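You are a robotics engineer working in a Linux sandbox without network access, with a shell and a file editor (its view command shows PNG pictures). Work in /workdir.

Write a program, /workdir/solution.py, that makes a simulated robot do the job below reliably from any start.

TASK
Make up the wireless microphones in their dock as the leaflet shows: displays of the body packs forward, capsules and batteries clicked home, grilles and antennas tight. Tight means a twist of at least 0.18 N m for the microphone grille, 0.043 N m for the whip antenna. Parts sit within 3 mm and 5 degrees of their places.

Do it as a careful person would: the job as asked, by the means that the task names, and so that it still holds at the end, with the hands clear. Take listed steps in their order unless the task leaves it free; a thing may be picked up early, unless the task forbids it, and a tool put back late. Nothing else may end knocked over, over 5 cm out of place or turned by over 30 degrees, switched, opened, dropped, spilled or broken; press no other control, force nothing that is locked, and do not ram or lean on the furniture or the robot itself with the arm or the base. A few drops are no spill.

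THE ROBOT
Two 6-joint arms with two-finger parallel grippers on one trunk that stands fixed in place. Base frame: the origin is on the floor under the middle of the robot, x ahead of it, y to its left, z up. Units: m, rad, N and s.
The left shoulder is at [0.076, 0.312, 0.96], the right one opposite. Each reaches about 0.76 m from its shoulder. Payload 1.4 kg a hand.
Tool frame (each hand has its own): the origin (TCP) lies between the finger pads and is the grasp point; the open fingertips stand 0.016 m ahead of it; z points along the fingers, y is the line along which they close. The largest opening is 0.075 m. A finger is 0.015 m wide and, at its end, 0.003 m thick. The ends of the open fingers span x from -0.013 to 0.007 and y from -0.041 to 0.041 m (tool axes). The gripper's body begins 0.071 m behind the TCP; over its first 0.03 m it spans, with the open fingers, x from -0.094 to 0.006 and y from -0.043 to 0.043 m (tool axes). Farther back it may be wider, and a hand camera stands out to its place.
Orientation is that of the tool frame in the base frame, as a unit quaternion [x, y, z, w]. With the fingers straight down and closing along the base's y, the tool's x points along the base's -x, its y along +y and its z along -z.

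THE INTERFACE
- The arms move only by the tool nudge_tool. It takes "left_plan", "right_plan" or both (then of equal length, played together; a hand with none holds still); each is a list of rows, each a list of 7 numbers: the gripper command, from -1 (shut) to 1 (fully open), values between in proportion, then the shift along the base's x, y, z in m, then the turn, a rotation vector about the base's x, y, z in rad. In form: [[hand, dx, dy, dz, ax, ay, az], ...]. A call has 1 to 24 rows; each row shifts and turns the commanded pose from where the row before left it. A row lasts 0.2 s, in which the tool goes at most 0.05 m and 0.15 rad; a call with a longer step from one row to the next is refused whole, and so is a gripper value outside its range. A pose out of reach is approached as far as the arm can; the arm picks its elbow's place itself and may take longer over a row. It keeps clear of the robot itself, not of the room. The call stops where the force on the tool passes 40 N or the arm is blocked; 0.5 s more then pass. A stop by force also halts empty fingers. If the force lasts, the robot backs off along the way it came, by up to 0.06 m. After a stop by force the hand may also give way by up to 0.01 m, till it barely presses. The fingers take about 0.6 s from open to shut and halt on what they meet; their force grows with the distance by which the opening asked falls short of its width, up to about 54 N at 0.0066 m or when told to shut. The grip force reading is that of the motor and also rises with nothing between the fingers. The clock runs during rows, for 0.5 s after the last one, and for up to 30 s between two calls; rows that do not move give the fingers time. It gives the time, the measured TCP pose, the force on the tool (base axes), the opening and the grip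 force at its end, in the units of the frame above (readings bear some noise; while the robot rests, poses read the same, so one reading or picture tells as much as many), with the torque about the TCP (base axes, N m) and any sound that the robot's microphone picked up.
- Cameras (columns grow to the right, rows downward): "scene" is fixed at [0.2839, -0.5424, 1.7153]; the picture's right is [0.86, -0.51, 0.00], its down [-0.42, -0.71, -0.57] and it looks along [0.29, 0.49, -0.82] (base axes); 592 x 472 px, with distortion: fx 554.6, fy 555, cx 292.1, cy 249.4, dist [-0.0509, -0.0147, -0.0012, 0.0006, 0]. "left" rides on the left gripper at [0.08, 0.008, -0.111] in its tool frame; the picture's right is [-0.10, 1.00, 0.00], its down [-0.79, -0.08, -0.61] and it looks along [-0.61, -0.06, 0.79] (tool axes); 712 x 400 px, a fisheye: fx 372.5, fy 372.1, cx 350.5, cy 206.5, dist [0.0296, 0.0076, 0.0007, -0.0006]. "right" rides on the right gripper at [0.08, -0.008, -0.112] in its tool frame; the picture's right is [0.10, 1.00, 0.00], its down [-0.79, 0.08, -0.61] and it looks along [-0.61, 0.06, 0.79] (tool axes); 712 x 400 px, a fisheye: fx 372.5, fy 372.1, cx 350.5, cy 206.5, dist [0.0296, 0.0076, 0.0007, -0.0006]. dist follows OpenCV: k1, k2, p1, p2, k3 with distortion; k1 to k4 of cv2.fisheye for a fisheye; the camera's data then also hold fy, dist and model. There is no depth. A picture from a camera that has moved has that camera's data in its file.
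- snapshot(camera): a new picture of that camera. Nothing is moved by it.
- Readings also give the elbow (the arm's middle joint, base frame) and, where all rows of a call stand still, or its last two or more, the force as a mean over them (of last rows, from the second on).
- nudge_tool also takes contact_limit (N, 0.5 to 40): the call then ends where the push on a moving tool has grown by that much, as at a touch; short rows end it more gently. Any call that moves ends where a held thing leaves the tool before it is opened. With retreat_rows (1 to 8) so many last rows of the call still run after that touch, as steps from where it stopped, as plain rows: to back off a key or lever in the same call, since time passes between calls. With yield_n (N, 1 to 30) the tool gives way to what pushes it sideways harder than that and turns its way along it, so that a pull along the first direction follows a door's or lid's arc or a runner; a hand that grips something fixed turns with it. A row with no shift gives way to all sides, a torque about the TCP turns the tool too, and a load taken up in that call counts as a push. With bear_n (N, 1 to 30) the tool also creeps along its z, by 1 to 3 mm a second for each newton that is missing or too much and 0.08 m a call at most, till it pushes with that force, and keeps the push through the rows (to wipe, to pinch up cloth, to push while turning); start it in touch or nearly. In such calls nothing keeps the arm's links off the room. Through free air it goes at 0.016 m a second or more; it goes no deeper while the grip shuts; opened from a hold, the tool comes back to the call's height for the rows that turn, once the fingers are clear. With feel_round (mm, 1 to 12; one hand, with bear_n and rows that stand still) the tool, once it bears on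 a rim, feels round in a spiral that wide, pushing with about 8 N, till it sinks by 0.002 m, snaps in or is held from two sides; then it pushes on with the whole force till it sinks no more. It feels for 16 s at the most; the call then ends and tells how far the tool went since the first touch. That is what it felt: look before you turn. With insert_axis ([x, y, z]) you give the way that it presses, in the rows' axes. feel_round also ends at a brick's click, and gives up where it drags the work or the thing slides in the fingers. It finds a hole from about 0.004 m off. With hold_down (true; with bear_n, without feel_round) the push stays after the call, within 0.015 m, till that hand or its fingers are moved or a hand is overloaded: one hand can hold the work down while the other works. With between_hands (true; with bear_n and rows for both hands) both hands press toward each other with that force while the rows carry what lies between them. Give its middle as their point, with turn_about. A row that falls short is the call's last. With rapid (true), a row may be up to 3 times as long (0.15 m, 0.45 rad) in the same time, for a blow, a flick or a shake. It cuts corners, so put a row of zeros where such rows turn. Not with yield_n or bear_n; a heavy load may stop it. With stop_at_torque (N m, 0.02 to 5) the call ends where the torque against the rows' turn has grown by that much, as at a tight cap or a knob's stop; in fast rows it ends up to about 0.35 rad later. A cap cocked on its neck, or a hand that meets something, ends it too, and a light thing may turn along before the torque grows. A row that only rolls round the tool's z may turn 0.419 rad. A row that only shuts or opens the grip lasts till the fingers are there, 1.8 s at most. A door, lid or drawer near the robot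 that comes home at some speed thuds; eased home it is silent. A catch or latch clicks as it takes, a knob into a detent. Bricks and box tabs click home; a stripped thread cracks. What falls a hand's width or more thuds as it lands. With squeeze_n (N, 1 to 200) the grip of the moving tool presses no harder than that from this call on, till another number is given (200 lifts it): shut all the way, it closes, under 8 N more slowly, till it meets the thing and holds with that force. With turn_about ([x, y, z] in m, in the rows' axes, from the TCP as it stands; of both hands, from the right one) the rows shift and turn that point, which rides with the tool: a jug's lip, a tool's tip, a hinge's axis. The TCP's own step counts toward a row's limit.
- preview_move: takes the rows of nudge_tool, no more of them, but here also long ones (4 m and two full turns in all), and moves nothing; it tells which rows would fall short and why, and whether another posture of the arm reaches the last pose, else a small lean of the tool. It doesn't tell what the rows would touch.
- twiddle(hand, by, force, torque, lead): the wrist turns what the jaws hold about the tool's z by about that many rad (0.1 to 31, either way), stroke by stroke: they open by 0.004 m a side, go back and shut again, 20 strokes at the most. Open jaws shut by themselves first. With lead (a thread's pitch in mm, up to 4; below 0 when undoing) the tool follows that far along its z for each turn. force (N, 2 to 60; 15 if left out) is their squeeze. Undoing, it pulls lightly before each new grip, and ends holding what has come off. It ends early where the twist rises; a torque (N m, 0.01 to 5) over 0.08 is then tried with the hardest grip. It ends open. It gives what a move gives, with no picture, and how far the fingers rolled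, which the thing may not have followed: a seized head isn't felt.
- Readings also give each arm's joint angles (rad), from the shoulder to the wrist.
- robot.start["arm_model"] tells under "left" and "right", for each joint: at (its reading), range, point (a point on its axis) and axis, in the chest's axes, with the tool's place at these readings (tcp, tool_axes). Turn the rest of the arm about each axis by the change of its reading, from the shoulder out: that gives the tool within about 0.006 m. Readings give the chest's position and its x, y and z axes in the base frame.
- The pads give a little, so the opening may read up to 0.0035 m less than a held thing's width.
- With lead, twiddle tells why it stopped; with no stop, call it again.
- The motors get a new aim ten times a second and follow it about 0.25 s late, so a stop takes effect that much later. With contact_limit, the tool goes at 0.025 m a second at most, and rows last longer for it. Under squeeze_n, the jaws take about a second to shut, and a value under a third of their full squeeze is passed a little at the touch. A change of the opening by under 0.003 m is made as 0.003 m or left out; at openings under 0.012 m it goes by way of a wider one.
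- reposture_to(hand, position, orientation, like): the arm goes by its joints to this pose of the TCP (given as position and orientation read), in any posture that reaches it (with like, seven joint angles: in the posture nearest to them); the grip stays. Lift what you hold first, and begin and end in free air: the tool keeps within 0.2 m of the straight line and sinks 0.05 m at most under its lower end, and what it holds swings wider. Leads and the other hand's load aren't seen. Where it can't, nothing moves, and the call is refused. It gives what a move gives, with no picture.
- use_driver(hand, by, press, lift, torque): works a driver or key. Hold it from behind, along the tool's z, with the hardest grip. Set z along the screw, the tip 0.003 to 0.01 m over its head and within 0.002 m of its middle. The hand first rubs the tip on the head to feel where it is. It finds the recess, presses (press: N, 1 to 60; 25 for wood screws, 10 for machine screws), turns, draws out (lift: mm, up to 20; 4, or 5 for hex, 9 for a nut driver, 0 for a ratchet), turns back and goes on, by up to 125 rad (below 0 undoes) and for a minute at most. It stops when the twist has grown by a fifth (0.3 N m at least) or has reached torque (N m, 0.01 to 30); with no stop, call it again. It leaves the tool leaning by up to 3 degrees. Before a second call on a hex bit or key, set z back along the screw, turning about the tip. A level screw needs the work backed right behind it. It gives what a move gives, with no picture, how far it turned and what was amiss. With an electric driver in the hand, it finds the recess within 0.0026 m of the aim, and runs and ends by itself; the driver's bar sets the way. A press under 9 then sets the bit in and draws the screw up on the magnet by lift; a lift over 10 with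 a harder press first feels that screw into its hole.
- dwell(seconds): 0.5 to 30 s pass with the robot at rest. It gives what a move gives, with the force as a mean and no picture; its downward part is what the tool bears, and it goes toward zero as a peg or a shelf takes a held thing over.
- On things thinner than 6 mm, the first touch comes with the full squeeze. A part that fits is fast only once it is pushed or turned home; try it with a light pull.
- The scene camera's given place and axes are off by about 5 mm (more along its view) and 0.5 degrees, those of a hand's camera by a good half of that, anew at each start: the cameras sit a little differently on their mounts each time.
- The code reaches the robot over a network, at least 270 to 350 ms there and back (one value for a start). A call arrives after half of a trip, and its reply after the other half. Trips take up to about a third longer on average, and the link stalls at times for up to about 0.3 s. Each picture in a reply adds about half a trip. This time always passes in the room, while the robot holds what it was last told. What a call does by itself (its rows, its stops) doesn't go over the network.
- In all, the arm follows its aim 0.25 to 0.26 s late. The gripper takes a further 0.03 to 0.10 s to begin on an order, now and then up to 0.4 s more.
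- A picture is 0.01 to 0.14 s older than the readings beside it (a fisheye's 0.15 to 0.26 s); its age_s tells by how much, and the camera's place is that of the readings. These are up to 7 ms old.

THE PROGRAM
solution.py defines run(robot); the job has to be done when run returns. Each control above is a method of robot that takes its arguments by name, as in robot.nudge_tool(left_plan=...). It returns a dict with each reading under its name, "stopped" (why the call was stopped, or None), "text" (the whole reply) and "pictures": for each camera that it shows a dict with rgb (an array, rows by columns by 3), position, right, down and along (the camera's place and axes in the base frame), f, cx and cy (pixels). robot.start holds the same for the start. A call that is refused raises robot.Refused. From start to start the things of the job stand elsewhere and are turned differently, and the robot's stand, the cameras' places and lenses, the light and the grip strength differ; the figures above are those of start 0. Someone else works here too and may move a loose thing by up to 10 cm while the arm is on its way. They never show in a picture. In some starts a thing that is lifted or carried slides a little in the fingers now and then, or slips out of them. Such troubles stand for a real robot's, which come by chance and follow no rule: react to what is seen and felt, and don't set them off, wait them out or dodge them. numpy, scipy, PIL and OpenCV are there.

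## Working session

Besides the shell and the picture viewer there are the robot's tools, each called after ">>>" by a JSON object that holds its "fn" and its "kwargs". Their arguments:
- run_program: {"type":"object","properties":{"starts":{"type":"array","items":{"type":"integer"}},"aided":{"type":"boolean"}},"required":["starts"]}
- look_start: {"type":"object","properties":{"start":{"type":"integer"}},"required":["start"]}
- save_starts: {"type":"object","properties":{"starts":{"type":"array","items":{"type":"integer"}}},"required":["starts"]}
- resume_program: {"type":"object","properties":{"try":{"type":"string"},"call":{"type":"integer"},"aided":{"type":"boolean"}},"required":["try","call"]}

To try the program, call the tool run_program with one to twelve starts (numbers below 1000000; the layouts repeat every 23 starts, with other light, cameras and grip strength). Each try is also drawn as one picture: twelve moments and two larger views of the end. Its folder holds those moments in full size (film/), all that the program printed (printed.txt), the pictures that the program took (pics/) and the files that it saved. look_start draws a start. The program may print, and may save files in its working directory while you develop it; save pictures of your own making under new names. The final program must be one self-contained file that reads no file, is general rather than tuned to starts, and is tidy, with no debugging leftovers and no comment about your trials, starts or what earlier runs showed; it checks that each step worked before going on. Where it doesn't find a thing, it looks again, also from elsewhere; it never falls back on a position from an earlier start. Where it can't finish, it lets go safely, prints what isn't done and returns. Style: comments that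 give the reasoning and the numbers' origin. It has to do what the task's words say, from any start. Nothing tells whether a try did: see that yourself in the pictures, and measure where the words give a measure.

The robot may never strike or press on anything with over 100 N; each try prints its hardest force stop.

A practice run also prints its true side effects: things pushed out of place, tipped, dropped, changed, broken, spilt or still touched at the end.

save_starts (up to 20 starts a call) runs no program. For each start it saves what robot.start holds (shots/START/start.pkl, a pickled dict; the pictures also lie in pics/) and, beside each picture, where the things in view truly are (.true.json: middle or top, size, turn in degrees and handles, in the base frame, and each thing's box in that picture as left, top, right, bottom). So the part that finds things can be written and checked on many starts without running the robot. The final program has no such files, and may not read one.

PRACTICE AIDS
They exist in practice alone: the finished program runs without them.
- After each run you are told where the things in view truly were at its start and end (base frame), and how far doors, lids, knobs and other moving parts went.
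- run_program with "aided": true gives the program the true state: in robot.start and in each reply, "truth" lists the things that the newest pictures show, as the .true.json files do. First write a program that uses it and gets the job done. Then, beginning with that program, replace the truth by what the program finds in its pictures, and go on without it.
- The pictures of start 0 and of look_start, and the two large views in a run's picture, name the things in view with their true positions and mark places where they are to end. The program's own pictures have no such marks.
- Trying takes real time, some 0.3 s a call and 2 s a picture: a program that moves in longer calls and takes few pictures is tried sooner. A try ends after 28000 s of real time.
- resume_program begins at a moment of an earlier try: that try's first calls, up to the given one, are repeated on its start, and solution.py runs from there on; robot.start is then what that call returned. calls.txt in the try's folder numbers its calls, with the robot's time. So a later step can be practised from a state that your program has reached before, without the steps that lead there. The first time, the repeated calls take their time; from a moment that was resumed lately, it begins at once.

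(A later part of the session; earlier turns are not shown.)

View /workdir/view/a.png

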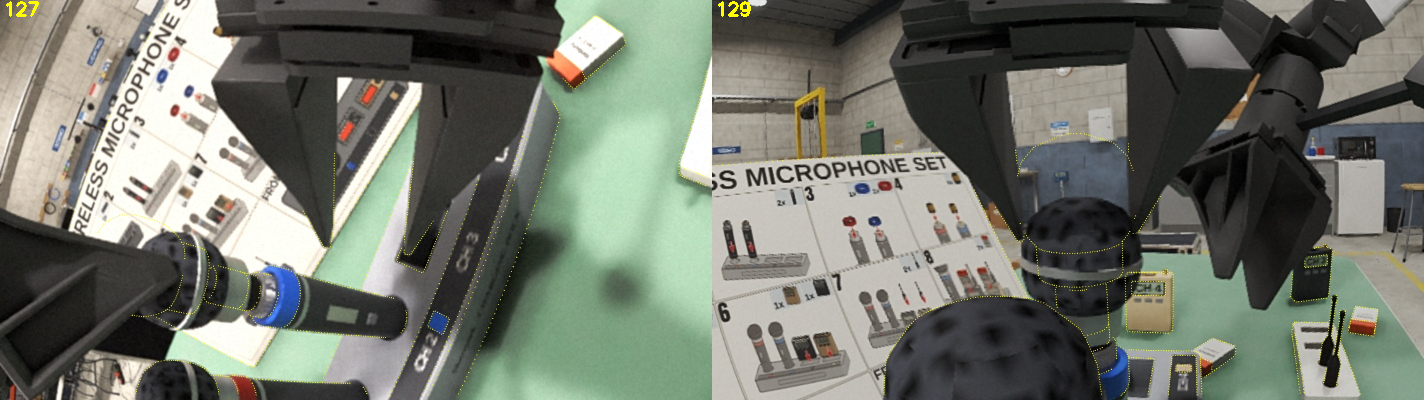

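```bash
cd /workdir; sed -n 1,80p src/c_vision.py | grep -v '^$'; sed -n 104,235p src/c_vision.py | grep -v '^$'
```

```text
# ----------------------------------------------------------------------------
# Cameras
# ----------------------------------------------------------------------------
def camera_pose(picture):
    u, _, vt = np.linalg.svd(np.column_stack([picture['right'], picture['down'], picture['along']]))
    return pose(u @ vt, picture['position'])
class View:
    """A picture with its lens and the pose from which it was taken."""
    def __init__(self, picture, T):
        self.T, self.rgb = T, picture['rgb']
        self.focal = np.array([picture['f'], picture['fy']])
        self.middle = np.array([picture['cx'], picture['cy']])
        self.dist, self.fisheye = np.asarray(picture['dist'], float), picture['model'] == 'fisheye'
        self.size = np.array(self.rgb.shape[1::-1])
    @cached_property
    def smooth(self):
        return cv2.GaussianBlur(self.rgb.astype(np.float32), (0, 0), 0.7)
    @property
    def eye(self):
        return self.T[:3, 3]
    def stretch(self, angle):
        k, a2 = self.dist, np.minimum(angle ** 2, 2.5)
        return 1 + a2 * (k[0] + a2 * (k[1] + a2 * (k[2] + a2 * k[3])))
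    def project(self, points):
        c = (np.asarray(points, float) - self.eye) @ self.T[:3, :3]
        if self.fisheye:
            r = np.hypot(c[..., 0], c[..., 1]) + 1e-12
            angle = np.arctan2(r, c[..., 2])
            return c[..., :2] * (angle * self.stretch(angle) / r)[..., None] * self.focal + self.middle
        k1, k2, p1, p2, k3 = self.dist
        a, b = np.moveaxis(c[..., :2] / np.maximum(c[..., 2:], 1e-3), -1, 0)
        r2 = np.minimum(a * a + b * b, 1.0)
        k = 1 + r2 * (k1 + r2 * (k2 + r2 * k3))
        return np.stack([a * k + 2 * p1 * a * b + p2 * (r2 + 2 * a * a),
                         b * k + p1 * (r2 + 2 * b * b) + 2 * p2 * a * b], -1) * self.focal + self.middle
    def rates(self, points):
        """How each point's pixel moves for a twist (shift at the base's origin, turn) of what it lies on."""
        step = self.project(points + 1e-5 * np.eye(3)[:, None]) - self.project(points)
        slope = step.transpose(1, 2, 0) / 1e-5
        return np.concatenate([slope, np.cross(points[:, None], slope)], -1)
    def grain(self, point):
        """The size of a pixel at that point."""
        return np.linalg.norm(point - self.eye, axis=-1) / self.focal[0]
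    def rays(self, pixels):
        xy = (np.asarray(pixels, float).reshape(-1, 2) - self.middle) / self.focal
        if self.fisheye:
            bent = angle = np.linalg.norm(xy, axis=1) + 1e-12
            for _ in range(5):
                angle = bent / self.stretch(angle)
            c = np.c_[xy * (np.sin(angle) / bent)[:, None], np.cos(angle)]
        else:
            xy = cv2.undistortPoints(xy[:, None], np.eye(3), self.dist)[:, 0] if len(xy) else xy
            c = unit(np.c_[xy, np.ones(len(xy))])
        return c @ self.T[:3, :3].T
    def on_level(self, rays, z):
        return self.eye + rays * ((z - self.eye[2]) / np.minimum(rays[:, 2], -1e-3))[:, None]
    def shows(self, pixels, border=4):
        within = (pixels > border) & (pixels < self.size - 1 - border)
        return within[..., 0] & within[..., 1]
    def colours(self, pixels):
        """Colours at a 2-d array of pixel positions."""
        return cv2.remap(self.smooth, pixels.astype(np.float32), None, cv2.INTER_LINEAR,
                         borderMode=cv2.BORDER_REPLICATE)
class Edges:
    """Points on the visible edges of some of the bodies, with the change of colour expected across each."""
    def __init__(self, view, bodies, wanted, spacing):
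        ends, owner, trust = [np.zeros((0, 2, 3))], [], []
        for index in wanted:
            shape, T = bodies[index]
            eye = (view.eye - T[:3, 3]) @ T[:3, :3]
            for solid in shape.solids:
                if solid.trust:
                    ends.append(place(T, solid.outline(eye)))
                    owner += [index] * len(ends[-1])
                    trust += [solid.trust] * len(ends[-1])
        ends, owner, trust = np.vstack(ends), np.array(owner, int), np.array(trust)
        length = np.linalg.norm(np.diff(view.project(ends), axis=1)[:, 0], axis=1) / spacing
        count = np.clip(np.floor(length + np.arange(len(length)) * 0.618 % 1), 0, 80).astype(int)
        edge = np.repeat(np.arange(len(count)), count)
        part = (np.arange(len(edge)) - np.repeat(np.cumsum(count) - count, count) + 0.5) / count[edge]
        points = ends[edge, 0] + (ends[edge, 1] - ends[edge, 0]) * part[:, None]
        inside = view.shows(view.project(points))
        points, edge = points[inside], edge[inside]
        pixels, owner = view.project(points), owner[edge]
        along = unit(view.project(points + 1e-4 * unit(ends[edge, 1] - ends[edge, 0])) - pixels)
        normals = np.c_[-along[:, 1], along[:, 0]]
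        beside = pixels + np.array([1.2, -1.2, 3, -3])[:, None, None] * normals
        depth, colour, seen = (a.reshape(4, len(points), *a.shape[1:]) for a in render(view.eye, view.rays(beside), bodies))
        own = np.linalg.norm(points - view.eye, axis=1)
        hidden = ((depth < own - 2 * MM) & (seen != owner)).any(0) | (depth[:2].max(0) < own - 3 * MM)
        change = colour[0] - colour[1]
        unknown = np.isnan(change[:, 0])
        change = np.nan_to_num(change)
        contrast = np.linalg.norm(change, axis=1)
        # An edge within a body that has another close by is easily mistaken for that one.
        crowded = (seen[:2] == owner).all(0) & ~(np.linalg.norm(colour[2:] - colour[:2], axis=2) < 20).all(0)
        keep = ~hidden & ~crowded & ((contrast > 22) | unknown) & (seen[:2] == owner).any(0)
        self.weight = (trust[edge] * np.where(unknown, 0.4, np.minimum(contrast / 70, 1)))[keep]
        self.owner, self.normals, self.change = owner[keep], normals[keep], unit(change)[keep]
        self.local = points[keep]
        for index in np.unique(self.owner):
            self.local[self.owner == index] = place(inverse(bodies[index][1]), self.local[self.owner == index])
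    def points(self, bodies):
        T = np.array([T for _, T in bodies])[self.owner]
        return np.einsum('nij,nj->ni', T[:, :3, :3], self.local) + T[:, :3, 3]
    def search(self, view, pixels, reach):
        """The three best steps of the expected colour across each edge: offsets in pixels, and strengths up to 1."""
        at = np.arange(-np.ceil(reach.max()) - 1.5, np.ceil(reach.max()) + 1.6, 0.5)
        profile = view.colours(pixels[:, None] + at[:, None] * self.normals[:, None])
        slope = profile[:, 2:] - profile[:, :-2]
        size = np.linalg.norm(slope, axis=2)
        agreeing = np.maximum(np.einsum('nsk,nk->ns', slope, self.change), 0) ** 2 / (size + 1e-6)
        score = np.where(self.change.any(1)[:, None], agreeing, size)
        a, b, c = score[:, :-2], score[:, 1:-1], score[:, 2:]
        peak = (b > a) & (b >= c) & (b > 4) & (np.abs(at[2:-2]) <= reach[:, None])
        offset = at[2:-2] + peak * 0.25 * (a - c) / np.minimum(a - 2 * b + c, -1e-6)
        best = np.argsort(-b * peak, axis=1)[:, :3]
        return np.take_along_axis(offset, best, 1), np.minimum(np.take_along_axis(b * peak, best, 1) / 25, 1)
# ----------------------------------------------------------------------------
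# The estimate: one Kalman filter over a tree of frames. Its states are the
# errors of both arms and cameras and the pose of each thing in its parent, so
# a picture of a part in the hand and of its seat sharpens their difference.
# ----------------------------------------------------------------------------
def adjoint(R, origin):
    """Twist (shift at the base's origin, turn) for a shift and turn in axes R about a point."""
    A = np.zeros((6, 6))
    A[:3, :3] = A[3:, 3:] = R
    A[:3, 3:] = np.cross(origin, R.T).T
    return A
class Estimate:
    def __init__(self):
        self.x, self.cov = np.zeros(0), np.zeros((0, 0))
    def add(self, spread, mean=0.0):
        slot = slice(len(self.x), len(self.x) + len(spread))
        self.x, self.cov = np.pad(self.x, (0, len(spread))), np.pad(self.cov, (0, len(spread)))
        self.reset(slot, spread, mean)
        return slot
    def reset(self, slot, spread, mean=0.0):
        self.cov[slot], self.cov[:, slot], self.x[slot] = 0, 0, mean
        self.loosen(slot, spread)
    def loosen(self, slot, spread):
        self.cov[slot, slot] += np.diag(np.square(spread)) if np.ndim(spread) == 1 else spread @ spread.T
    def fade(self, slot, keep, spread):
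        """Let a passing error die away and a new one of that spread take its place."""
        self.x[slot] *= keep
        self.cov.T[:, slot] *= keep
        self.cov[:, slot] *= keep
        self.loosen(slot, np.asarray(spread) * np.sqrt(1 - keep ** 2))
    def observe(self, H, value, noise, credible=np.inf):
        """Values that are off by more than `credible` spreads count the less, the farther off they are."""
        miss, doubt = value - H @ self.x, H @ self.cov @ H.T + np.diag(np.square(noise))
        gain = np.linalg.solve(doubt, H @ self.cov).T / max(miss @ np.linalg.solve(doubt, miss) / credible ** 2, 1)
        if credible < 99: CHI.append(miss @ np.linalg.solve(doubt, miss))  # DEV
        self.x = self.x + gain @ miss
        self.cov = self.cov - gain @ H @ self.cov
def spread_of(shift_mm, turn_deg):
    return np.r_[np.broadcast_to(shift_mm, 3) * MM, np.broadcast_to(turn_deg, 3) * DEG]
class Frame:
    """A pose in a parent frame (None: the room). Its error is counted in the parent's axes."""
    def __init__(self, estimate, parent, local, spread, shape=None):
        self.estimate, self.shape = estimate, shape
        self.slot = estimate.add(spread)
        self.put(parent, local, spread)
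    def put(self, parent, local, spread, pivot=None):
        self.parent, self.origin = parent, local
        self.estimate.reset(self.slot, np.zeros(6))
        self.loosen(spread, pivot)
    def hang_on(self, parent, spread):
        """Change the parent and stay in place."""
        self.put(parent, inverse(parent.T) @ self.T if parent else self.T, spread)
    def loosen(self, spread, pivot=None):
        """Add doubt. Its turns go about `pivot` (in the parent's frame), else about the shape's middle."""
        if pivot is None:
            pivot = place(self.local, self.shape.centre if self.shape else np.zeros(3))
        self.estimate.loosen(self.slot, adjoint(np.eye(3), pivot - self.local[:3, 3]) * spread)
```

```bash
cd /workdir && sed -n '/^def fit_edges/,$p' src/c_vision.py | grep -v '^$'; sed -n 12,58p src/e_sight.py | grep -v '^$'
```

```text
def fit_edges(view, camera, frames, screens):
    """Move the estimate till the frames' edges lie on the picture's.
    `screens` are further (shape, pose) that only hide things. Gives the new covariance and, for each
    frame, the length of edge in view and the share of it that was found.
    """
    estimate, count = camera.estimate, len(frames)
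    start, cov, own = estimate.x.copy(), estimate.cov, np.zeros((count, 6))
    def posed():
        view.T = camera.T
        return [(f.shape, moved(f.T, own[i])) for i, f in enumerate(frames)] + screens
    bodies = posed()
    seeing = camera.rates()
    A = np.vstack([f.rates() - seeing for f in frames])
    about = np.array([adjoint(np.eye(3), T[:3, 3]) for _, T in bodies[:count]])
    prior = A @ cov @ A.T
    blocks = [slice(6 * i, 6 * i + 6) for i in range(count)]
    for i, b in enumerate(blocks):
        # Shading and shapes are never modelled exactly, so a picture may have a whole body some 0.4 pixels off.
        middle = place(bodies[i][1], frames[i].shape.centre)
        slack = adjoint(np.eye(3), middle) * spread_of(0.15, 0.25) * max(view.grain(middle) / (0.4 * MM), 1)
        prior[b, b] += slack @ slack.T
    twist, reach, edges, travel = np.zeros(6 * count), None, None, np.inf
    for final in (False,) * 6 + (True,):
        if travel > 1.5:
            edges, travel = Edges(view, bodies, range(count), 3.0), 0.0
        if not len(edges.owner):
            estimate.x = start
            return cov, np.zeros(count), np.zeros(count)
        points = edges.points(bodies)
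        J, pixels = np.einsum('nd,ndk->nk', edges.normals, view.rates(points)), view.project(points)
        mine = [edges.owner == i for i in range(count)]
        if reach is None:
            doubt = [np.sqrt(np.max(np.sum(J[m] @ prior[b, b] * J[m], 1), initial=0)) for m, b in zip(mine, blocks)]
            reach = np.clip(3 * np.array(doubt), 3.0, 36.0)
        offset, strength = edges.search(view, pixels, reach[edges.owner])
        offset += np.sum(J * twist.reshape(-1, 6)[edges.owner], 1)[:, None]
        before = twist
        # Each edge is drawn softly to its candidates; the softness shrinks as the pose settles.
        for softness in np.geomspace(0.6, 0.2, 6):
            scale = np.maximum(softness * reach, 0.6)[edges.owner, None]
            miss = offset - np.sum(J * twist.reshape(-1, 6)[edges.owner], 1)[:, None]
            share = strength * np.exp(-0.5 * (miss / scale) ** 2)
            share *= edges.weight[:, None] / (share.sum(1, keepdims=True) + 0.1) / (2 * scale) ** 2
            H, pull = np.zeros_like(prior), np.zeros(len(twist))
            for m, b in zip(mine, blocks):
                H[b, b], pull[b] = J[m].T @ (J[m] * share[m].sum(1)[:, None]), J[m].T @ (share * offset)[m].sum(1)
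            gain = np.linalg.inv(np.eye(len(twist)) + H @ prior)
            twist = prior @ gain @ pull
        estimate.x = start + cov @ A.T @ gain @ pull
        own = np.linalg.solve(about, (twist - A @ (estimate.x - start)).reshape(-1, 6, 1))[..., 0]
        bodies = posed()
        step = np.abs(np.sum(J * (twist - before).reshape(-1, 6)[edges.owner], 1)).max()
        travel += step
        if final or (reach.max() <= 3.0 and step < 0.5):
            break
        reach = np.maximum(reach * 0.55, 3.0)
    # From close by it shows that the large things' edges are rounded off by a millimetre.
    rounding = np.array([f.shape.solids[0].creases * MM for f in frames])[edges.owner] / view.grain(points)
    found = ((np.abs(miss) < np.maximum(rounding, 1.2)[:, None]) & (strength > 0.2)).any(1)
    length = np.array([edges.weight[m].sum() for m in mine])
    agreed = np.array([edges.weight[m & found].sum() for m in mine]) / np.maximum(length, 1e-9)
    lever = A @ cov
    cov = cov - lever.T @ gain @ H @ lever
    return (cov + cov.T) / 2, length, agreed
def fit_alone(view, shape, T, play, screens):
    """Fit one shape's edges from a pose on, changing nothing else. Gives its pose, edge length and share found."""
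    estimate = Estimate()
    frame = Frame(estimate, None, T, play, shape)
    _, length, agreed = fit_edges(view, Frame(estimate, None, view.T, np.zeros(6)), [frame], screens)
    return frame.T, length[0], agreed[0]
LEAFLET = Shape('leaflet', [Solid([(x, y + back, z) for x in (-210, 210) for y, z in ((0, 0), (140, 263)) for back in (0, 2)],
                                  PAPER, tapered=True), brick((-210, 210), (0, 193), (0, 1), PAPER)], mottled=True)
LARGE = [LEAFLET, DOCK, HOLDER]
STOCK = LARGE + [RED_RING, BLUE_RING, BLACK_PACK, BEIGE_PACK] + 2 * [HANDLE, CAPSULE, GRILLE, ANTENNA, BATTERY]
RESTING = spread_of((1.0, 1.0, 0.05), (0.05, 0.05, 1.0))  # on the table: free only to slide and turn
REACH, CELL = 0.76, 0.01
CELLS = np.stack(np.meshgrid(np.arange(0, 1.2, CELL), np.arange(-1, 1, CELL), TABLE_Z), -1)[:, :, 0]
def reach_to(points):
    """How far points are, in plan, from the nearer arm's turntable."""
    return np.hypot(points[..., 0] - BASE['left'][0], np.abs(points[..., 1]) - BASE['left'][1])
def steep(view, thing):
    return angle_between(view.eye - thing.middle, UP) < 68 * DEG
class Thing(Frame):
    def __init__(self, estimate, shape):
        super().__init__(estimate, None, np.eye(4), RESTING, shape)
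        self.name, self.seat = shape.name, None
        self.freedom, self.pivot = RESTING, None
        self.grain = np.inf  # of the last picture in which its colours were matched; inf while its pose is in doubt
        self.fell = False
        self.slide = None  # the spread by which it may slide in a hand or a seat
    def rest_on(self, parent, local, freedom, pivot=None):
        """Set the pose, with the spread by which the thing can move there."""
        self.freedom, self.pivot = freedom, pivot
        self.put(parent, local, freedom, pivot)
    def move_to(self, T):
        self.origin = self.origin @ inverse(self.T) @ T
    def shake(self, share):
        """Allow for a move by this share of its freedom. However often it is shaken, a seat keeps its part about its axis."""
        if self.seat and self.parent:
            keep = np.sqrt(max(1 - share ** 2, 0))
            self.estimate.fade(self.slot, np.array([keep, keep, 1, keep, keep, keep]), 0)
        self.loosen(share * self.freedom, self.pivot)
    def jolt(self, share):
        """A push on a part may have shifted all that it sits on."""
        self.shake(share)
        if isinstance(self.parent, Thing):
```

```bash
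cd /workdir && wc -l src/*.py dev/dbg.py dev/full.py && cat dev/build.sh && cat dev/full.py
```

```text
   164 src/a_geometry.py
   223 src/b_shapes.py
   327 src/c_vision.py
   194 src/c_vision2.py
   328 src/d_arm.py
   398 src/e_sight.py
   193 src/e_world.py
   201 src/f_plan.py
   417 src/g_skills.py
   287 src/h_fitting.py
   237 src/h_making_way.py
   220 src/i_job.py
   109 dev/dbg.py
     3 dev/full.py
  3301 total
#!/bin/sh
cd /workdir; cat src/[a-y]_*.py dev/dbg.py "$@" > solution.py; python3 -m py_compile solution.py
def run(robot):
    job = Job(Spy(robot)); job.work()
    builtins.print('t=%.0f calls=%d looks=%d undone=%s' % (job.world.robot.t, job.world.robot.n, LOOKS[0], [s.name for s in job.seats if not s.done]))
```

```bash
cd /workdir && cat src/e_sight.py
```

```text
# ----------------------------------------------------------------------------
# What lies where, as seen
# ----------------------------------------------------------------------------
# The robot's shelf, column, mast and turntables, measured in the scene pictures.
TRUNK = Shape('trunk', [brick((-80, 160), (-470, 470), (850, 900), HAND_COLOUR), tube(90, 0, 860, HAND_COLOUR),
                        tube(35, 900, 1500, HAND_COLOUR, at=(-20, 0))]
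              + [tube(40, 900, 1000, HAND_COLOUR, at=base[:2] / MM) for base in BASE.values()])
# The leaflet is an A3 card that leans back by 28 degrees over a flat foot; its face looks along -y.
PAPER = (200, 197, 188)
LEAFLET = Shape('leaflet', [Solid([(x, y + back, z) for x in (-210, 210) for y, z in ((0, 0), (140, 263)) for back in (0, 2)],
                                  PAPER, tapered=True), brick((-210, 210), (0, 193), (0, 1), PAPER)], mottled=True)
LARGE = [LEAFLET, DOCK, HOLDER]
STOCK = LARGE + [RED_RING, BLUE_RING, BLACK_PACK, BEIGE_PACK] + 2 * [HANDLE, CAPSULE, GRILLE, ANTENNA, BATTERY]

RESTING = spread_of((1.0, 1.0, 0.05), (0.05, 0.05, 1.0))  # on the table: free only to slide and turn
REACH, CELL = 0.76, 0.01
CELLS = np.stack(np.meshgrid(np.arange(0, 1.2, CELL), np.arange(-1, 1, CELL), TABLE_Z), -1)[:, :, 0]


def reach_to(points):
    """How far points are, in plan, from the nearer arm's turntable."""
    return np.hypot(points[..., 0] - BASE['left'][0], np.abs(points[..., 1]) - BASE['left'][1])


def steep(view, thing):
    return angle_between(view.eye - thing.middle, UP) < 68 * DEG


class Thing(Frame):
    def __init__(self, estimate, shape):
        super().__init__(estimate, None, np.eye(4), RESTING, shape)
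        self.name, self.seat = shape.name, None
        self.freedom, self.pivot = RESTING, None
        self.grain = np.inf  # of the last picture in which its colours were matched; inf while its pose is in doubt
        self.fell = False
        self.slide = None  # the spread by which it may slide in a hand or a seat

    def rest_on(self, parent, local, freedom, pivot=None):
        """Set the pose, with the spread by which the thing can move there."""
        self.freedom, self.pivot = freedom, pivot
        self.put(parent, local, freedom, pivot)

    def move_to(self, T):
        self.origin = self.origin @ inverse(self.T) @ T

    def shake(self, share):
        """Allow for a move by this share of its freedom. However often it is shaken, a seat keeps its part about its axis."""
        if self.seat and self.parent:
            keep = np.sqrt(max(1 - share ** 2, 0))
            self.estimate.fade(self.slot, np.array([keep, keep, 1, keep, keep, keep]), 0)
        self.loosen(share * self.freedom, self.pivot)

    def jolt(self, share):
        """A push on a part may have shifted all that it sits on."""
        self.shake(share)
        if isinstance(self.parent, Thing):
            self.parent.jolt(share)

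    def rides_on(self, frame):
        return self.parent is frame or (isinstance(self.parent, Thing) and self.parent.rides_on(frame))

    @property
    def loose(self):
        return self.parent is None or self.parent.shape is HOLDER

    @property
    def root(self):
        """The loose thing that carries this one."""
        return self if self.loose or not isinstance(self.parent, Thing) else self.parent.root

    @property
    def middle(self):
        return place(self.T, self.shape.centre)


class Sight:
    def __init__(self, robot):
        self.robot, self.estimate, self.rng = robot, Estimate(), np.random.default_rng(0)
        self.arms = [Arm(robot, side, self.estimate) for side in BASE]
        self.arms[0].partner, self.arms[1].partner = self.arms[::-1]
        self.fingers = {arm: [Frame(self.estimate, arm, np.eye(4), spread_of(0.2, 0.1), f) for f in FINGERS]
                        for arm in self.arms}
        self.scene = Frame(self.estimate, None, camera_pose(robot.start['pictures']['scene']), spread_of(6, 0.5))
        self.things, self.lost = [], [Thing(self.estimate, shape) for shape in STOCK]
        # Cells of the table that were seen with nothing on them: ever, and in the present search.
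        self.bare, self.searched = np.zeros((2,) + CELLS.shape[:2], bool)

    def all(self, shape):
        return [thing for thing in self.things if thing.shape is shape]

    def forget(self, thing):
        if thing in self.things:
            self.things.remove(thing)
            self.lost.append(thing)
        self.searched[:] = False

    def in_view(self, view, thing):
        corners = thing.shape.centre + thing.shape.size / 2 * np.array([[0, 0, 0], *np.eye(3), *-np.eye(3)])
        return view.shows(view.project(place(thing.T, corners))).any()

    def look(self, arm=None):
        """Take a picture with an arm's camera, else the scene camera, and bring all that is known up to date.

        Gives (edge length, share found) for each thing in view.
        """
        name, camera = (arm.side, arm.camera) if arm else ('scene', self.scene)
        picture = self.robot.snapshot(camera=name)['pictures'][name]
        if arm:
            arm.set_read(camera_pose(picture) @ inverse(arm.mount))  # the same reading with more digits
            for frame, sign in zip(self.fingers[arm], (-1, 1)):
                frame.put(arm, shift(0, sign * arm.width / 2, 0), spread_of((0.2, 0.6, 0.2), 0.1))
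        view = self.view = View(picture, camera.T)
        canvas, things = Canvas(view), [thing for thing in self.things if self.in_view(view, thing)]
        for thing in things:
            thing.shake(0.12)
        seen = self.align(canvas, camera, things)
        if seen is None:
            return {}
        self.chart(canvas)
        for thing in {t.root for t in things if t.root.loose}:
            length, share = np.array([seen[t] for t in things if t.root is thing]).T
            if length @ (0.4 - share) > 3:
                thing.grain = np.inf
        # Edges only polish a pose. Colours tell where a thing has gone, or which way round it lies, so they
        # are asked again when its edges fit poorly or it shows far larger than before, but not at a grazing angle.
        doubted = [t for t in things if t.loose and seen[t][0] > 5 and steep(view, t)
                   and (seen[t][1] < 0.6 or max(view.grain(t.middle), 0.008 * t.shape.radius) < 0.85 * t.grain)]
        if (doubted or self.lost) and self.bare.sum() > 100:
            seen.update(self.fit(view, camera, self.find(canvas, camera, doubted, seen)))
        return {thing: seen[thing] for thing in self.things if thing in seen}

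    def align(self, canvas, camera, things):
        """Fit the estimate to a picture; gives None if that can't be used.

        Where most edges are missed, the hand may be farther from its readings than was allowed for. That is tried too.
        """
        estimate, arm, trials = self.estimate, camera.parent, []
        x, cov = estimate.x, estimate.cov
        for doubt in (0, 1, 2) if arm else (0,):
            estimate.x, estimate.cov = x.copy(), cov.copy()
            canvas.view.T = camera.T
            if doubt:
                estimate.loosen(arm.play, doubt * spread_of(2.5, 0.8))
            usable = self.register(canvas, camera, things)
            seen = self.fit(canvas.view, camera, things + self.fingers.get(arm, [])) if usable else None
            length, share = np.array([(20, 0.7 * usable)] + [seen[t] for t in things if usable and not t.rides_on(arm or camera)]).T
            trials.append((np.average(share, weights=length) - 0.08 * bool(doubt), seen, estimate.x, estimate.cov))
            if trials[-1][0] > 0.6:
                break
        _, seen, estimate.x, estimate.cov = max(trials, key=lambda trial: trial[0])
        if len(trials) > 1: print('   align', np.array([t[0] for t in trials]) * 100, estimate.x[arm.play] * 1e3)  # DEV
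        canvas.view.T = camera.T
        return seen

    def pin(self, view, camera, thing, pixel, noise):
        """Take it that a thing's middle is seen at this pixel."""
        view.T = camera.T
        H = view.rates(thing.middle[None])[0] @ (thing.rates() - camera.rates())
        self.estimate.observe(H, H @ self.estimate.x + pixel - view.project(thing.middle), [noise] * 2)
        view.T = camera.T

    def register(self, canvas, camera, things):
        """Where the picture may be off by more than edges can bridge, first bring the things onto their colours.

        Such errors are mostly the camera's, so they shift all things together in a few ways. These are searched.
        Gives whether the picture can be used: one that shows only scraps of what is known would fit anywhere.
        """
        view, seeing = canvas.view, camera.rates()
        things = [t for t in things if not t.rides_on(camera.parent or camera) and view.shows(view.project(t.middle))]
        if not things:
            return True
        values, vectors = np.linalg.eigh(self.estimate.cov)
        twists = [(t.rates() - seeing) @ vectors * np.sqrt(np.maximum(values, 0)) for t in things]
        middles = np.array([t.middle for t in things])
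        ways, sizes, modes = np.linalg.svd(np.vstack(view.rates(middles) @ twists), full_matrices=False)
        doubt = np.median(np.linalg.norm((ways * sizes).reshape(len(things), -1), axis=1))  # pixels
        if doubt < 7:
            return True
        self.hide_robot(canvas, camera)
        dabs = [[a[0] for a in canvas.dabs(t.shape, t.T[None], 60)[:3]] + [swatches(t.shape)[3][:60]] for t in things]
        points, area, distance, tints = map(np.concatenate, zip(*dabs))
        pixels, owner = view.project(points), np.repeat(np.arange(len(things)), 60)
        shifts = view.rates(points) @ (twists @ modes[:6].T)[owner]
        area *= render(view.eye, unit(points - view.eye), [(t.shape, t.T) for t in things])[2] == owner
        # Small things pin a picture as well as large ones do.
        area /= np.sqrt(np.bincount(owner, area) + 50)[owner]
        mottled = np.array([t.shape.mottled for t in things])[owner]

        def rate(tries):
            at, in_picture = canvas.under(pixels + np.einsum('ndk,...k->...nd', shifts, tries))
            shown = area * in_picture * (distance < canvas.depth[at])
            return shown * canvas.gain(at, misfit(canvas.tints[at], tints), mottled), shown

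        tries, best = self.rng.normal(size=(1500, shifts.shape[2])), None
        for step in (0.5, 0.3, 0.15, 0.08, 0.04):
            order = np.argsort(0.5 * np.sum(tries ** 2, 1) - in_batches(lambda some: rate(some)[0].sum(1), 100, tries))
            best = tries[order[0]]
            tries = np.vstack([best, np.repeat(tries[order[:20]], 25, 0) + step * self.rng.normal(size=(500, len(best)))])
        gains, shown = rate(best)
        matched = np.bincount(owner, gains) > 0.3 * np.bincount(owner, area) + 0.1
        print('   register %.0f of %.0f, %d of %d, doubt %.0f' % (gains.sum(), shown.sum(), matched.sum(), len(things), doubt))  # DEV
        if gains.sum() < max(0.4 * shown.sum(), 1.6 * doubt):
            return doubt < 14
        pixels = view.project(middles) + (ways[:, :6] * sizes[:6] @ best).reshape(-1, 2)
        for k in np.nonzero(matched)[0]:
            self.pin(view, camera, things[k], pixels[k], 3 + 0.1 * things[k].shape.radius / view.grain(middles[k]))
        return True

    def screens(self, view, frames):
        """All the other bodies that may hide these frames."""
        screens = [(t.shape, t.T) for t in self.things if t not in frames and self.in_view(view, t)] + [(TRUNK, np.eye(4))]
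        for arm in self.arms:
            screens += arm.bodies()[:1] if self.fingers[arm][0] in frames else arm.bodies()
        return screens

    def fit(self, view, camera, frames):
        """Fit the estimate to the picture's edges.

        A thing that fits poorly may have been nudged or caught on a wrong edge, so it gets a second try with
        more play. Whatever still isn't where it should be is left out, and the rest fitted again.
        """
        estimate, seen, retried = self.estimate, {}, False
        start, screens = estimate.x.copy(), self.screens(view, frames)
        while frames:
            cov, length, agreed = fit_edges(view, camera, frames, screens)
            seen.update(zip(frames, zip(length, agreed)))
            poor = [f for f in frames if isinstance(f, Thing) and seen[f][0] > 15 and seen[f][1] < 0.6]
            wrong = [f for f in frames if seen[f][0] > 0 and seen[f][1] < 0.45]
            if not wrong and (retried or not poor):
                estimate.cov = cov
                break
            estimate.x = start.copy()
            if poor and not retried:
                for thing in poor:
                    thing.shake(2.5)
            else:
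                screens += [(f.shape, f.T) for f in wrong]
                frames = [f for f in frames if f not in wrong]
            retried = True
        view.T = camera.T
        return seen

    def chart(self, canvas):
        """Note the cells of the table that show its colour."""
        at, in_picture = canvas.under(canvas.view.project(CELLS))
        green = (in_picture & (canvas.table[at] < 4)).astype(np.uint8)
        self.searched |= cv2.morphologyEx(green, cv2.MORPH_OPEN, np.ones((3, 3))) > 0
        self.bare |= self.searched

    def hide_robot(self, canvas, camera):
        if canvas.depth.min() > 0:
            for arm in self.arms:
                own = arm.camera is camera
                hand = [canvas.covered(*body)[0] for body in arm.bodies()]
                links = [canvas.within(centre, radius + 0.01) for centre, radius in zip(*arm.balls())]
                canvas.blank(np.concatenate(hand + links[11 * own:]), 8)
            canvas.blank(canvas.covered(TRUNK, np.eye(4))[0], 6)

    def guesses(self, canvas, thing, outline):
        """Likely poses of a thing, as (odds, pose, parent). One that isn't lost is sought only round its place."""
        shape, near = thing.shape, np.inf if thing in self.lost else thing.shape.radius

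        def allowed(xy):
            reached = reach_to(xy) < REACH + 2 * shape.radius
            return reached & inside(outline, xy, -0.05) & (np.linalg.norm(xy - thing.middle[:2], axis=1) < near)

        # Antennas come in their holder, and only batteries come on any of their faces.
        rests = RESTS.get(shape, [UPRIGHT]) + FALLS.get(shape, []) * (thing.fell or shape is BATTERY)
        guesses = [(1.0 if rest is rests[0] else 0.8, T, None) for rest in rests if thing.fell or shape is not ANTENNA
                   for T in canvas.search(shape, rest, allowed, self.rng)]
        for holder in self.all(HOLDER) if shape is ANTENNA else []:
            holes = holder.T @ ANTENNA_HOLES
            guesses += [(1.5, T, holder) for T in holes[allowed(holes[:, :2, 3])]]
        return guesses

    def offers(self, canvas, thing, guesses):
        """The guesses that the colours bear out, with their evidence."""
        shape, offers = thing.shape, []
        ratings = canvas.rate(shape, np.reshape([T for _, T, _ in guesses], (-1, 4, 4)))
        for (odds, T, parent), rating in zip(guesses, map(Rating._make, zip(*ratings))):
            # Much of the tall leaflet stands against the floor, where nothing can be told.
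            if (rating.shown > (0.25 if shape is LEAFLET else 0.5) and rating.match > (0.45 if shape.mottled else 0.6)
                    and rating.evidence > max(0.2 * rating.size, 10)):
                offers.append((odds * rating.evidence, odds, T, parent))
        return sorted(offers, key=lambda offer: -offer[0])

    def polish(self, canvas, thing, offers):
        """Of these offers, turned and slid, the one whose edges and colours agree best: (pose, parent) or None.

        The pose that the thing has had so far competes too, and has to be clearly beaten.
        """
        shape, screens, trials = thing.shape, self.screens(canvas.view, [thing]), []

        def attempt(odds, T, parent):
            play = spread_of(0.4, 0.7) if parent else RESTING * 4 + np.array([1, 1, 0, 0, 0, 0]) * 0.02 * shape.radius
            T, _, agreed = fit_alone(canvas.view, shape, T, play, screens)
            trials.append((odds * agreed * canvas.rate(shape, T[None]).evidence[0], odds, T, parent, agreed))

        for _, odds, T, parent in offers:
            middle = place(T, shape.centre)
            upright = shape in ROUND and T[2, 2] ** 2 > 0.9
            for angle in [0] if upright else [0, np.pi] + [k * np.pi + a for k in (0, 1) for a in (-0.4, 0.4)] * (shape not in ROUND):
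                attempt(odds, shift(middle) @ rot_z(angle) @ shift(-middle) @ T, parent)
        if thing in self.things:
            attempt(1.1 * offers[0][1], thing.T, thing.parent)
        # Long edges agree however far a thing is slid along them.
        _, odds, T, parent, _ = max(trials, key=lambda trial: trial[0])
        if shape in (DOCK, HOLDER, HANDLE):
            for step in (-0.3, -0.17, -0.08, 0.08, 0.17, 0.3):
                attempt(odds, shift(step * shape.radius * unit(T[:3, shape.size.argmax()] * [1, 1, 0])) @ T, parent)
        return next(((T, parent) for _, _, T, parent, agreed in sorted(trials, key=lambda trial: -trial[0])
                     if agreed > 0.55 and canvas.stands_free(shape, T) > 0.7), None)

    def retrace(self, arm, thing, play, share):
        """Seek, in the last picture, a thing that has slid in its seat or in the hand by more than edges can bridge.

        `play` is the spread of such a slide. The `share` of its edges found so far has to be clearly beaten.
        Gives that share afterwards.
        """
        view, shape, parent = self.view, thing.shape, thing.parent
        about = shift(place(thing.local, shape.centre) if thing.pivot is None else thing.pivot)
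        poses = np.array([parent.T @ about @ small_move(d) @ inverse(about) @ thing.local
                          for d in play * self.rng.uniform(-2, 2, (600, 6))])
        canvas, screens, trials = Canvas(view), self.screens(view, [thing]), []
        for body in screens:
            at, depth = canvas.covered(*body)
            canvas.depth.flat[at] = depth
        evidence, pixels = canvas.rate(shape, poses, 150).evidence, view.project(place(poses, shape.skin[::10]))
        while len(trials) < 10 and evidence.max() > -np.inf:
            best = evidence.argmax()
            trials.append(fit_alone(view, shape, poses[best], spread_of(1.0, 1.0), screens))
            evidence[np.abs(pixels - pixels[best]).max((1, 2)) < 6] = -np.inf
        T, length, agreed = max(trials, key=lambda trial: trial[2] * np.sqrt(trial[1]))
        print('   retrace', thing.name, '%.2f -> %.2f' % (share, agreed), gap(inverse(parent.T) @ T, thing.local) * 1e3)  # DEV
        if length < 8 or agreed < max(share + 0.18, 0.6):
            return share
        slide = gap(inverse(parent.T) @ T, thing.origin) * (play > 0)
        thing.rest_on(parent, moved(thing.origin, slide), thing.freedom, thing.pivot)
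        thing.loosen(0.2 * thing.slide, thing.pivot)
        return self.fit(view, arm.camera, [t for t in self.things if self.in_view(view, t)] + self.fingers[arm])[thing][1]

    def find(self, canvas, camera, doubted, seen):
        """Look for lost and doubted things. Gives those that got a new pose.

        The thing with most evidence goes first and takes its pixels from the others.
        """
        view, outline, found = canvas.view, CELLS[self.bare][:, :2], []
        self.hide_robot(canvas, camera)
        canvas.keep_to(outline)
        for thing in self.things:
            if thing not in doubted:
                canvas.paint(thing.shape, thing.T)
        for thing in list(doubted):
            rating = canvas.rate(thing.shape, thing.T[None])
            if rating.shown > 0.5 and (rating.bare > 0.5 or (rating.shown > 0.85 and seen[thing][1] < 0.4)):
                doubted.remove(thing)
                self.forget(thing)
            # A part of a long thing would fit as well farther along it.
            elif rating.shown < (0.85 if thing.shape is DOCK or (thing.shape in LARGE and seen[thing][1] > 0.6) else 0.5):
                doubted.remove(thing)
                canvas.paint(thing.shape, thing.T)
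                if rating.bare > 0.12 and rating.size > 1000:
                    print('   bare', thing.name, rating)  # DEV
                    thing.grain = np.inf
        for large in (True, False):
            sought = {t: self.guesses(canvas, t, outline) for t in doubted + self.lost if (t.shape in LARGE) == large}
            while sought := {t: guesses for t, guesses in sought.items() if guesses}:
                offers = {t: self.offers(canvas, t, guesses) for t, guesses in sought.items()}
                thing = max(offers, key=lambda t: offers[t][0][0] if offers[t] else 0)
                if not offers[thing]:
                    break
                best = [offer for offer in offers[thing][:3] if offer[0] > 0.7 * offers[thing][0][0]]
                result = self.polish(canvas, thing, best)
                if result is None:
                    sought[thing] = [guess for guess in sought[thing] if not any(guess[1] is offer[2] for offer in best)]
                    continue
                if not (thing in doubted and seen[thing][1] > 0.6
                        and same_pose(thing.shape, result[0], thing.T, MM + 2 * view.grain(thing.middle))):
                    self.settle(view, camera, thing, *result)
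                    found.append(thing)
                whole = thing.shape not in LARGE or canvas.rate(thing.shape, thing.T[None]).shown > 0.85
                thing.grain = view.grain(thing.middle) if whole and steep(view, thing) else np.inf
                canvas.paint(thing.shape, thing.T)
                del sought[thing]
        return found

    def settle(self, view, camera, thing, T, parent):
        if thing in self.lost:
            self.lost.remove(thing)
            self.things.append(thing)
        if parent:
            thing.rest_on(parent, inverse(parent.T) @ T, spread_of(0.4, 0.7), np.zeros(3))
        else:
            thing.rest_on(None, T, RESTING)
            thing.loosen(spread_of((200, 200, 0), (0, 0, 3)))
            self.pin(view, camera, thing, view.project(thing.middle), 1.5)
```

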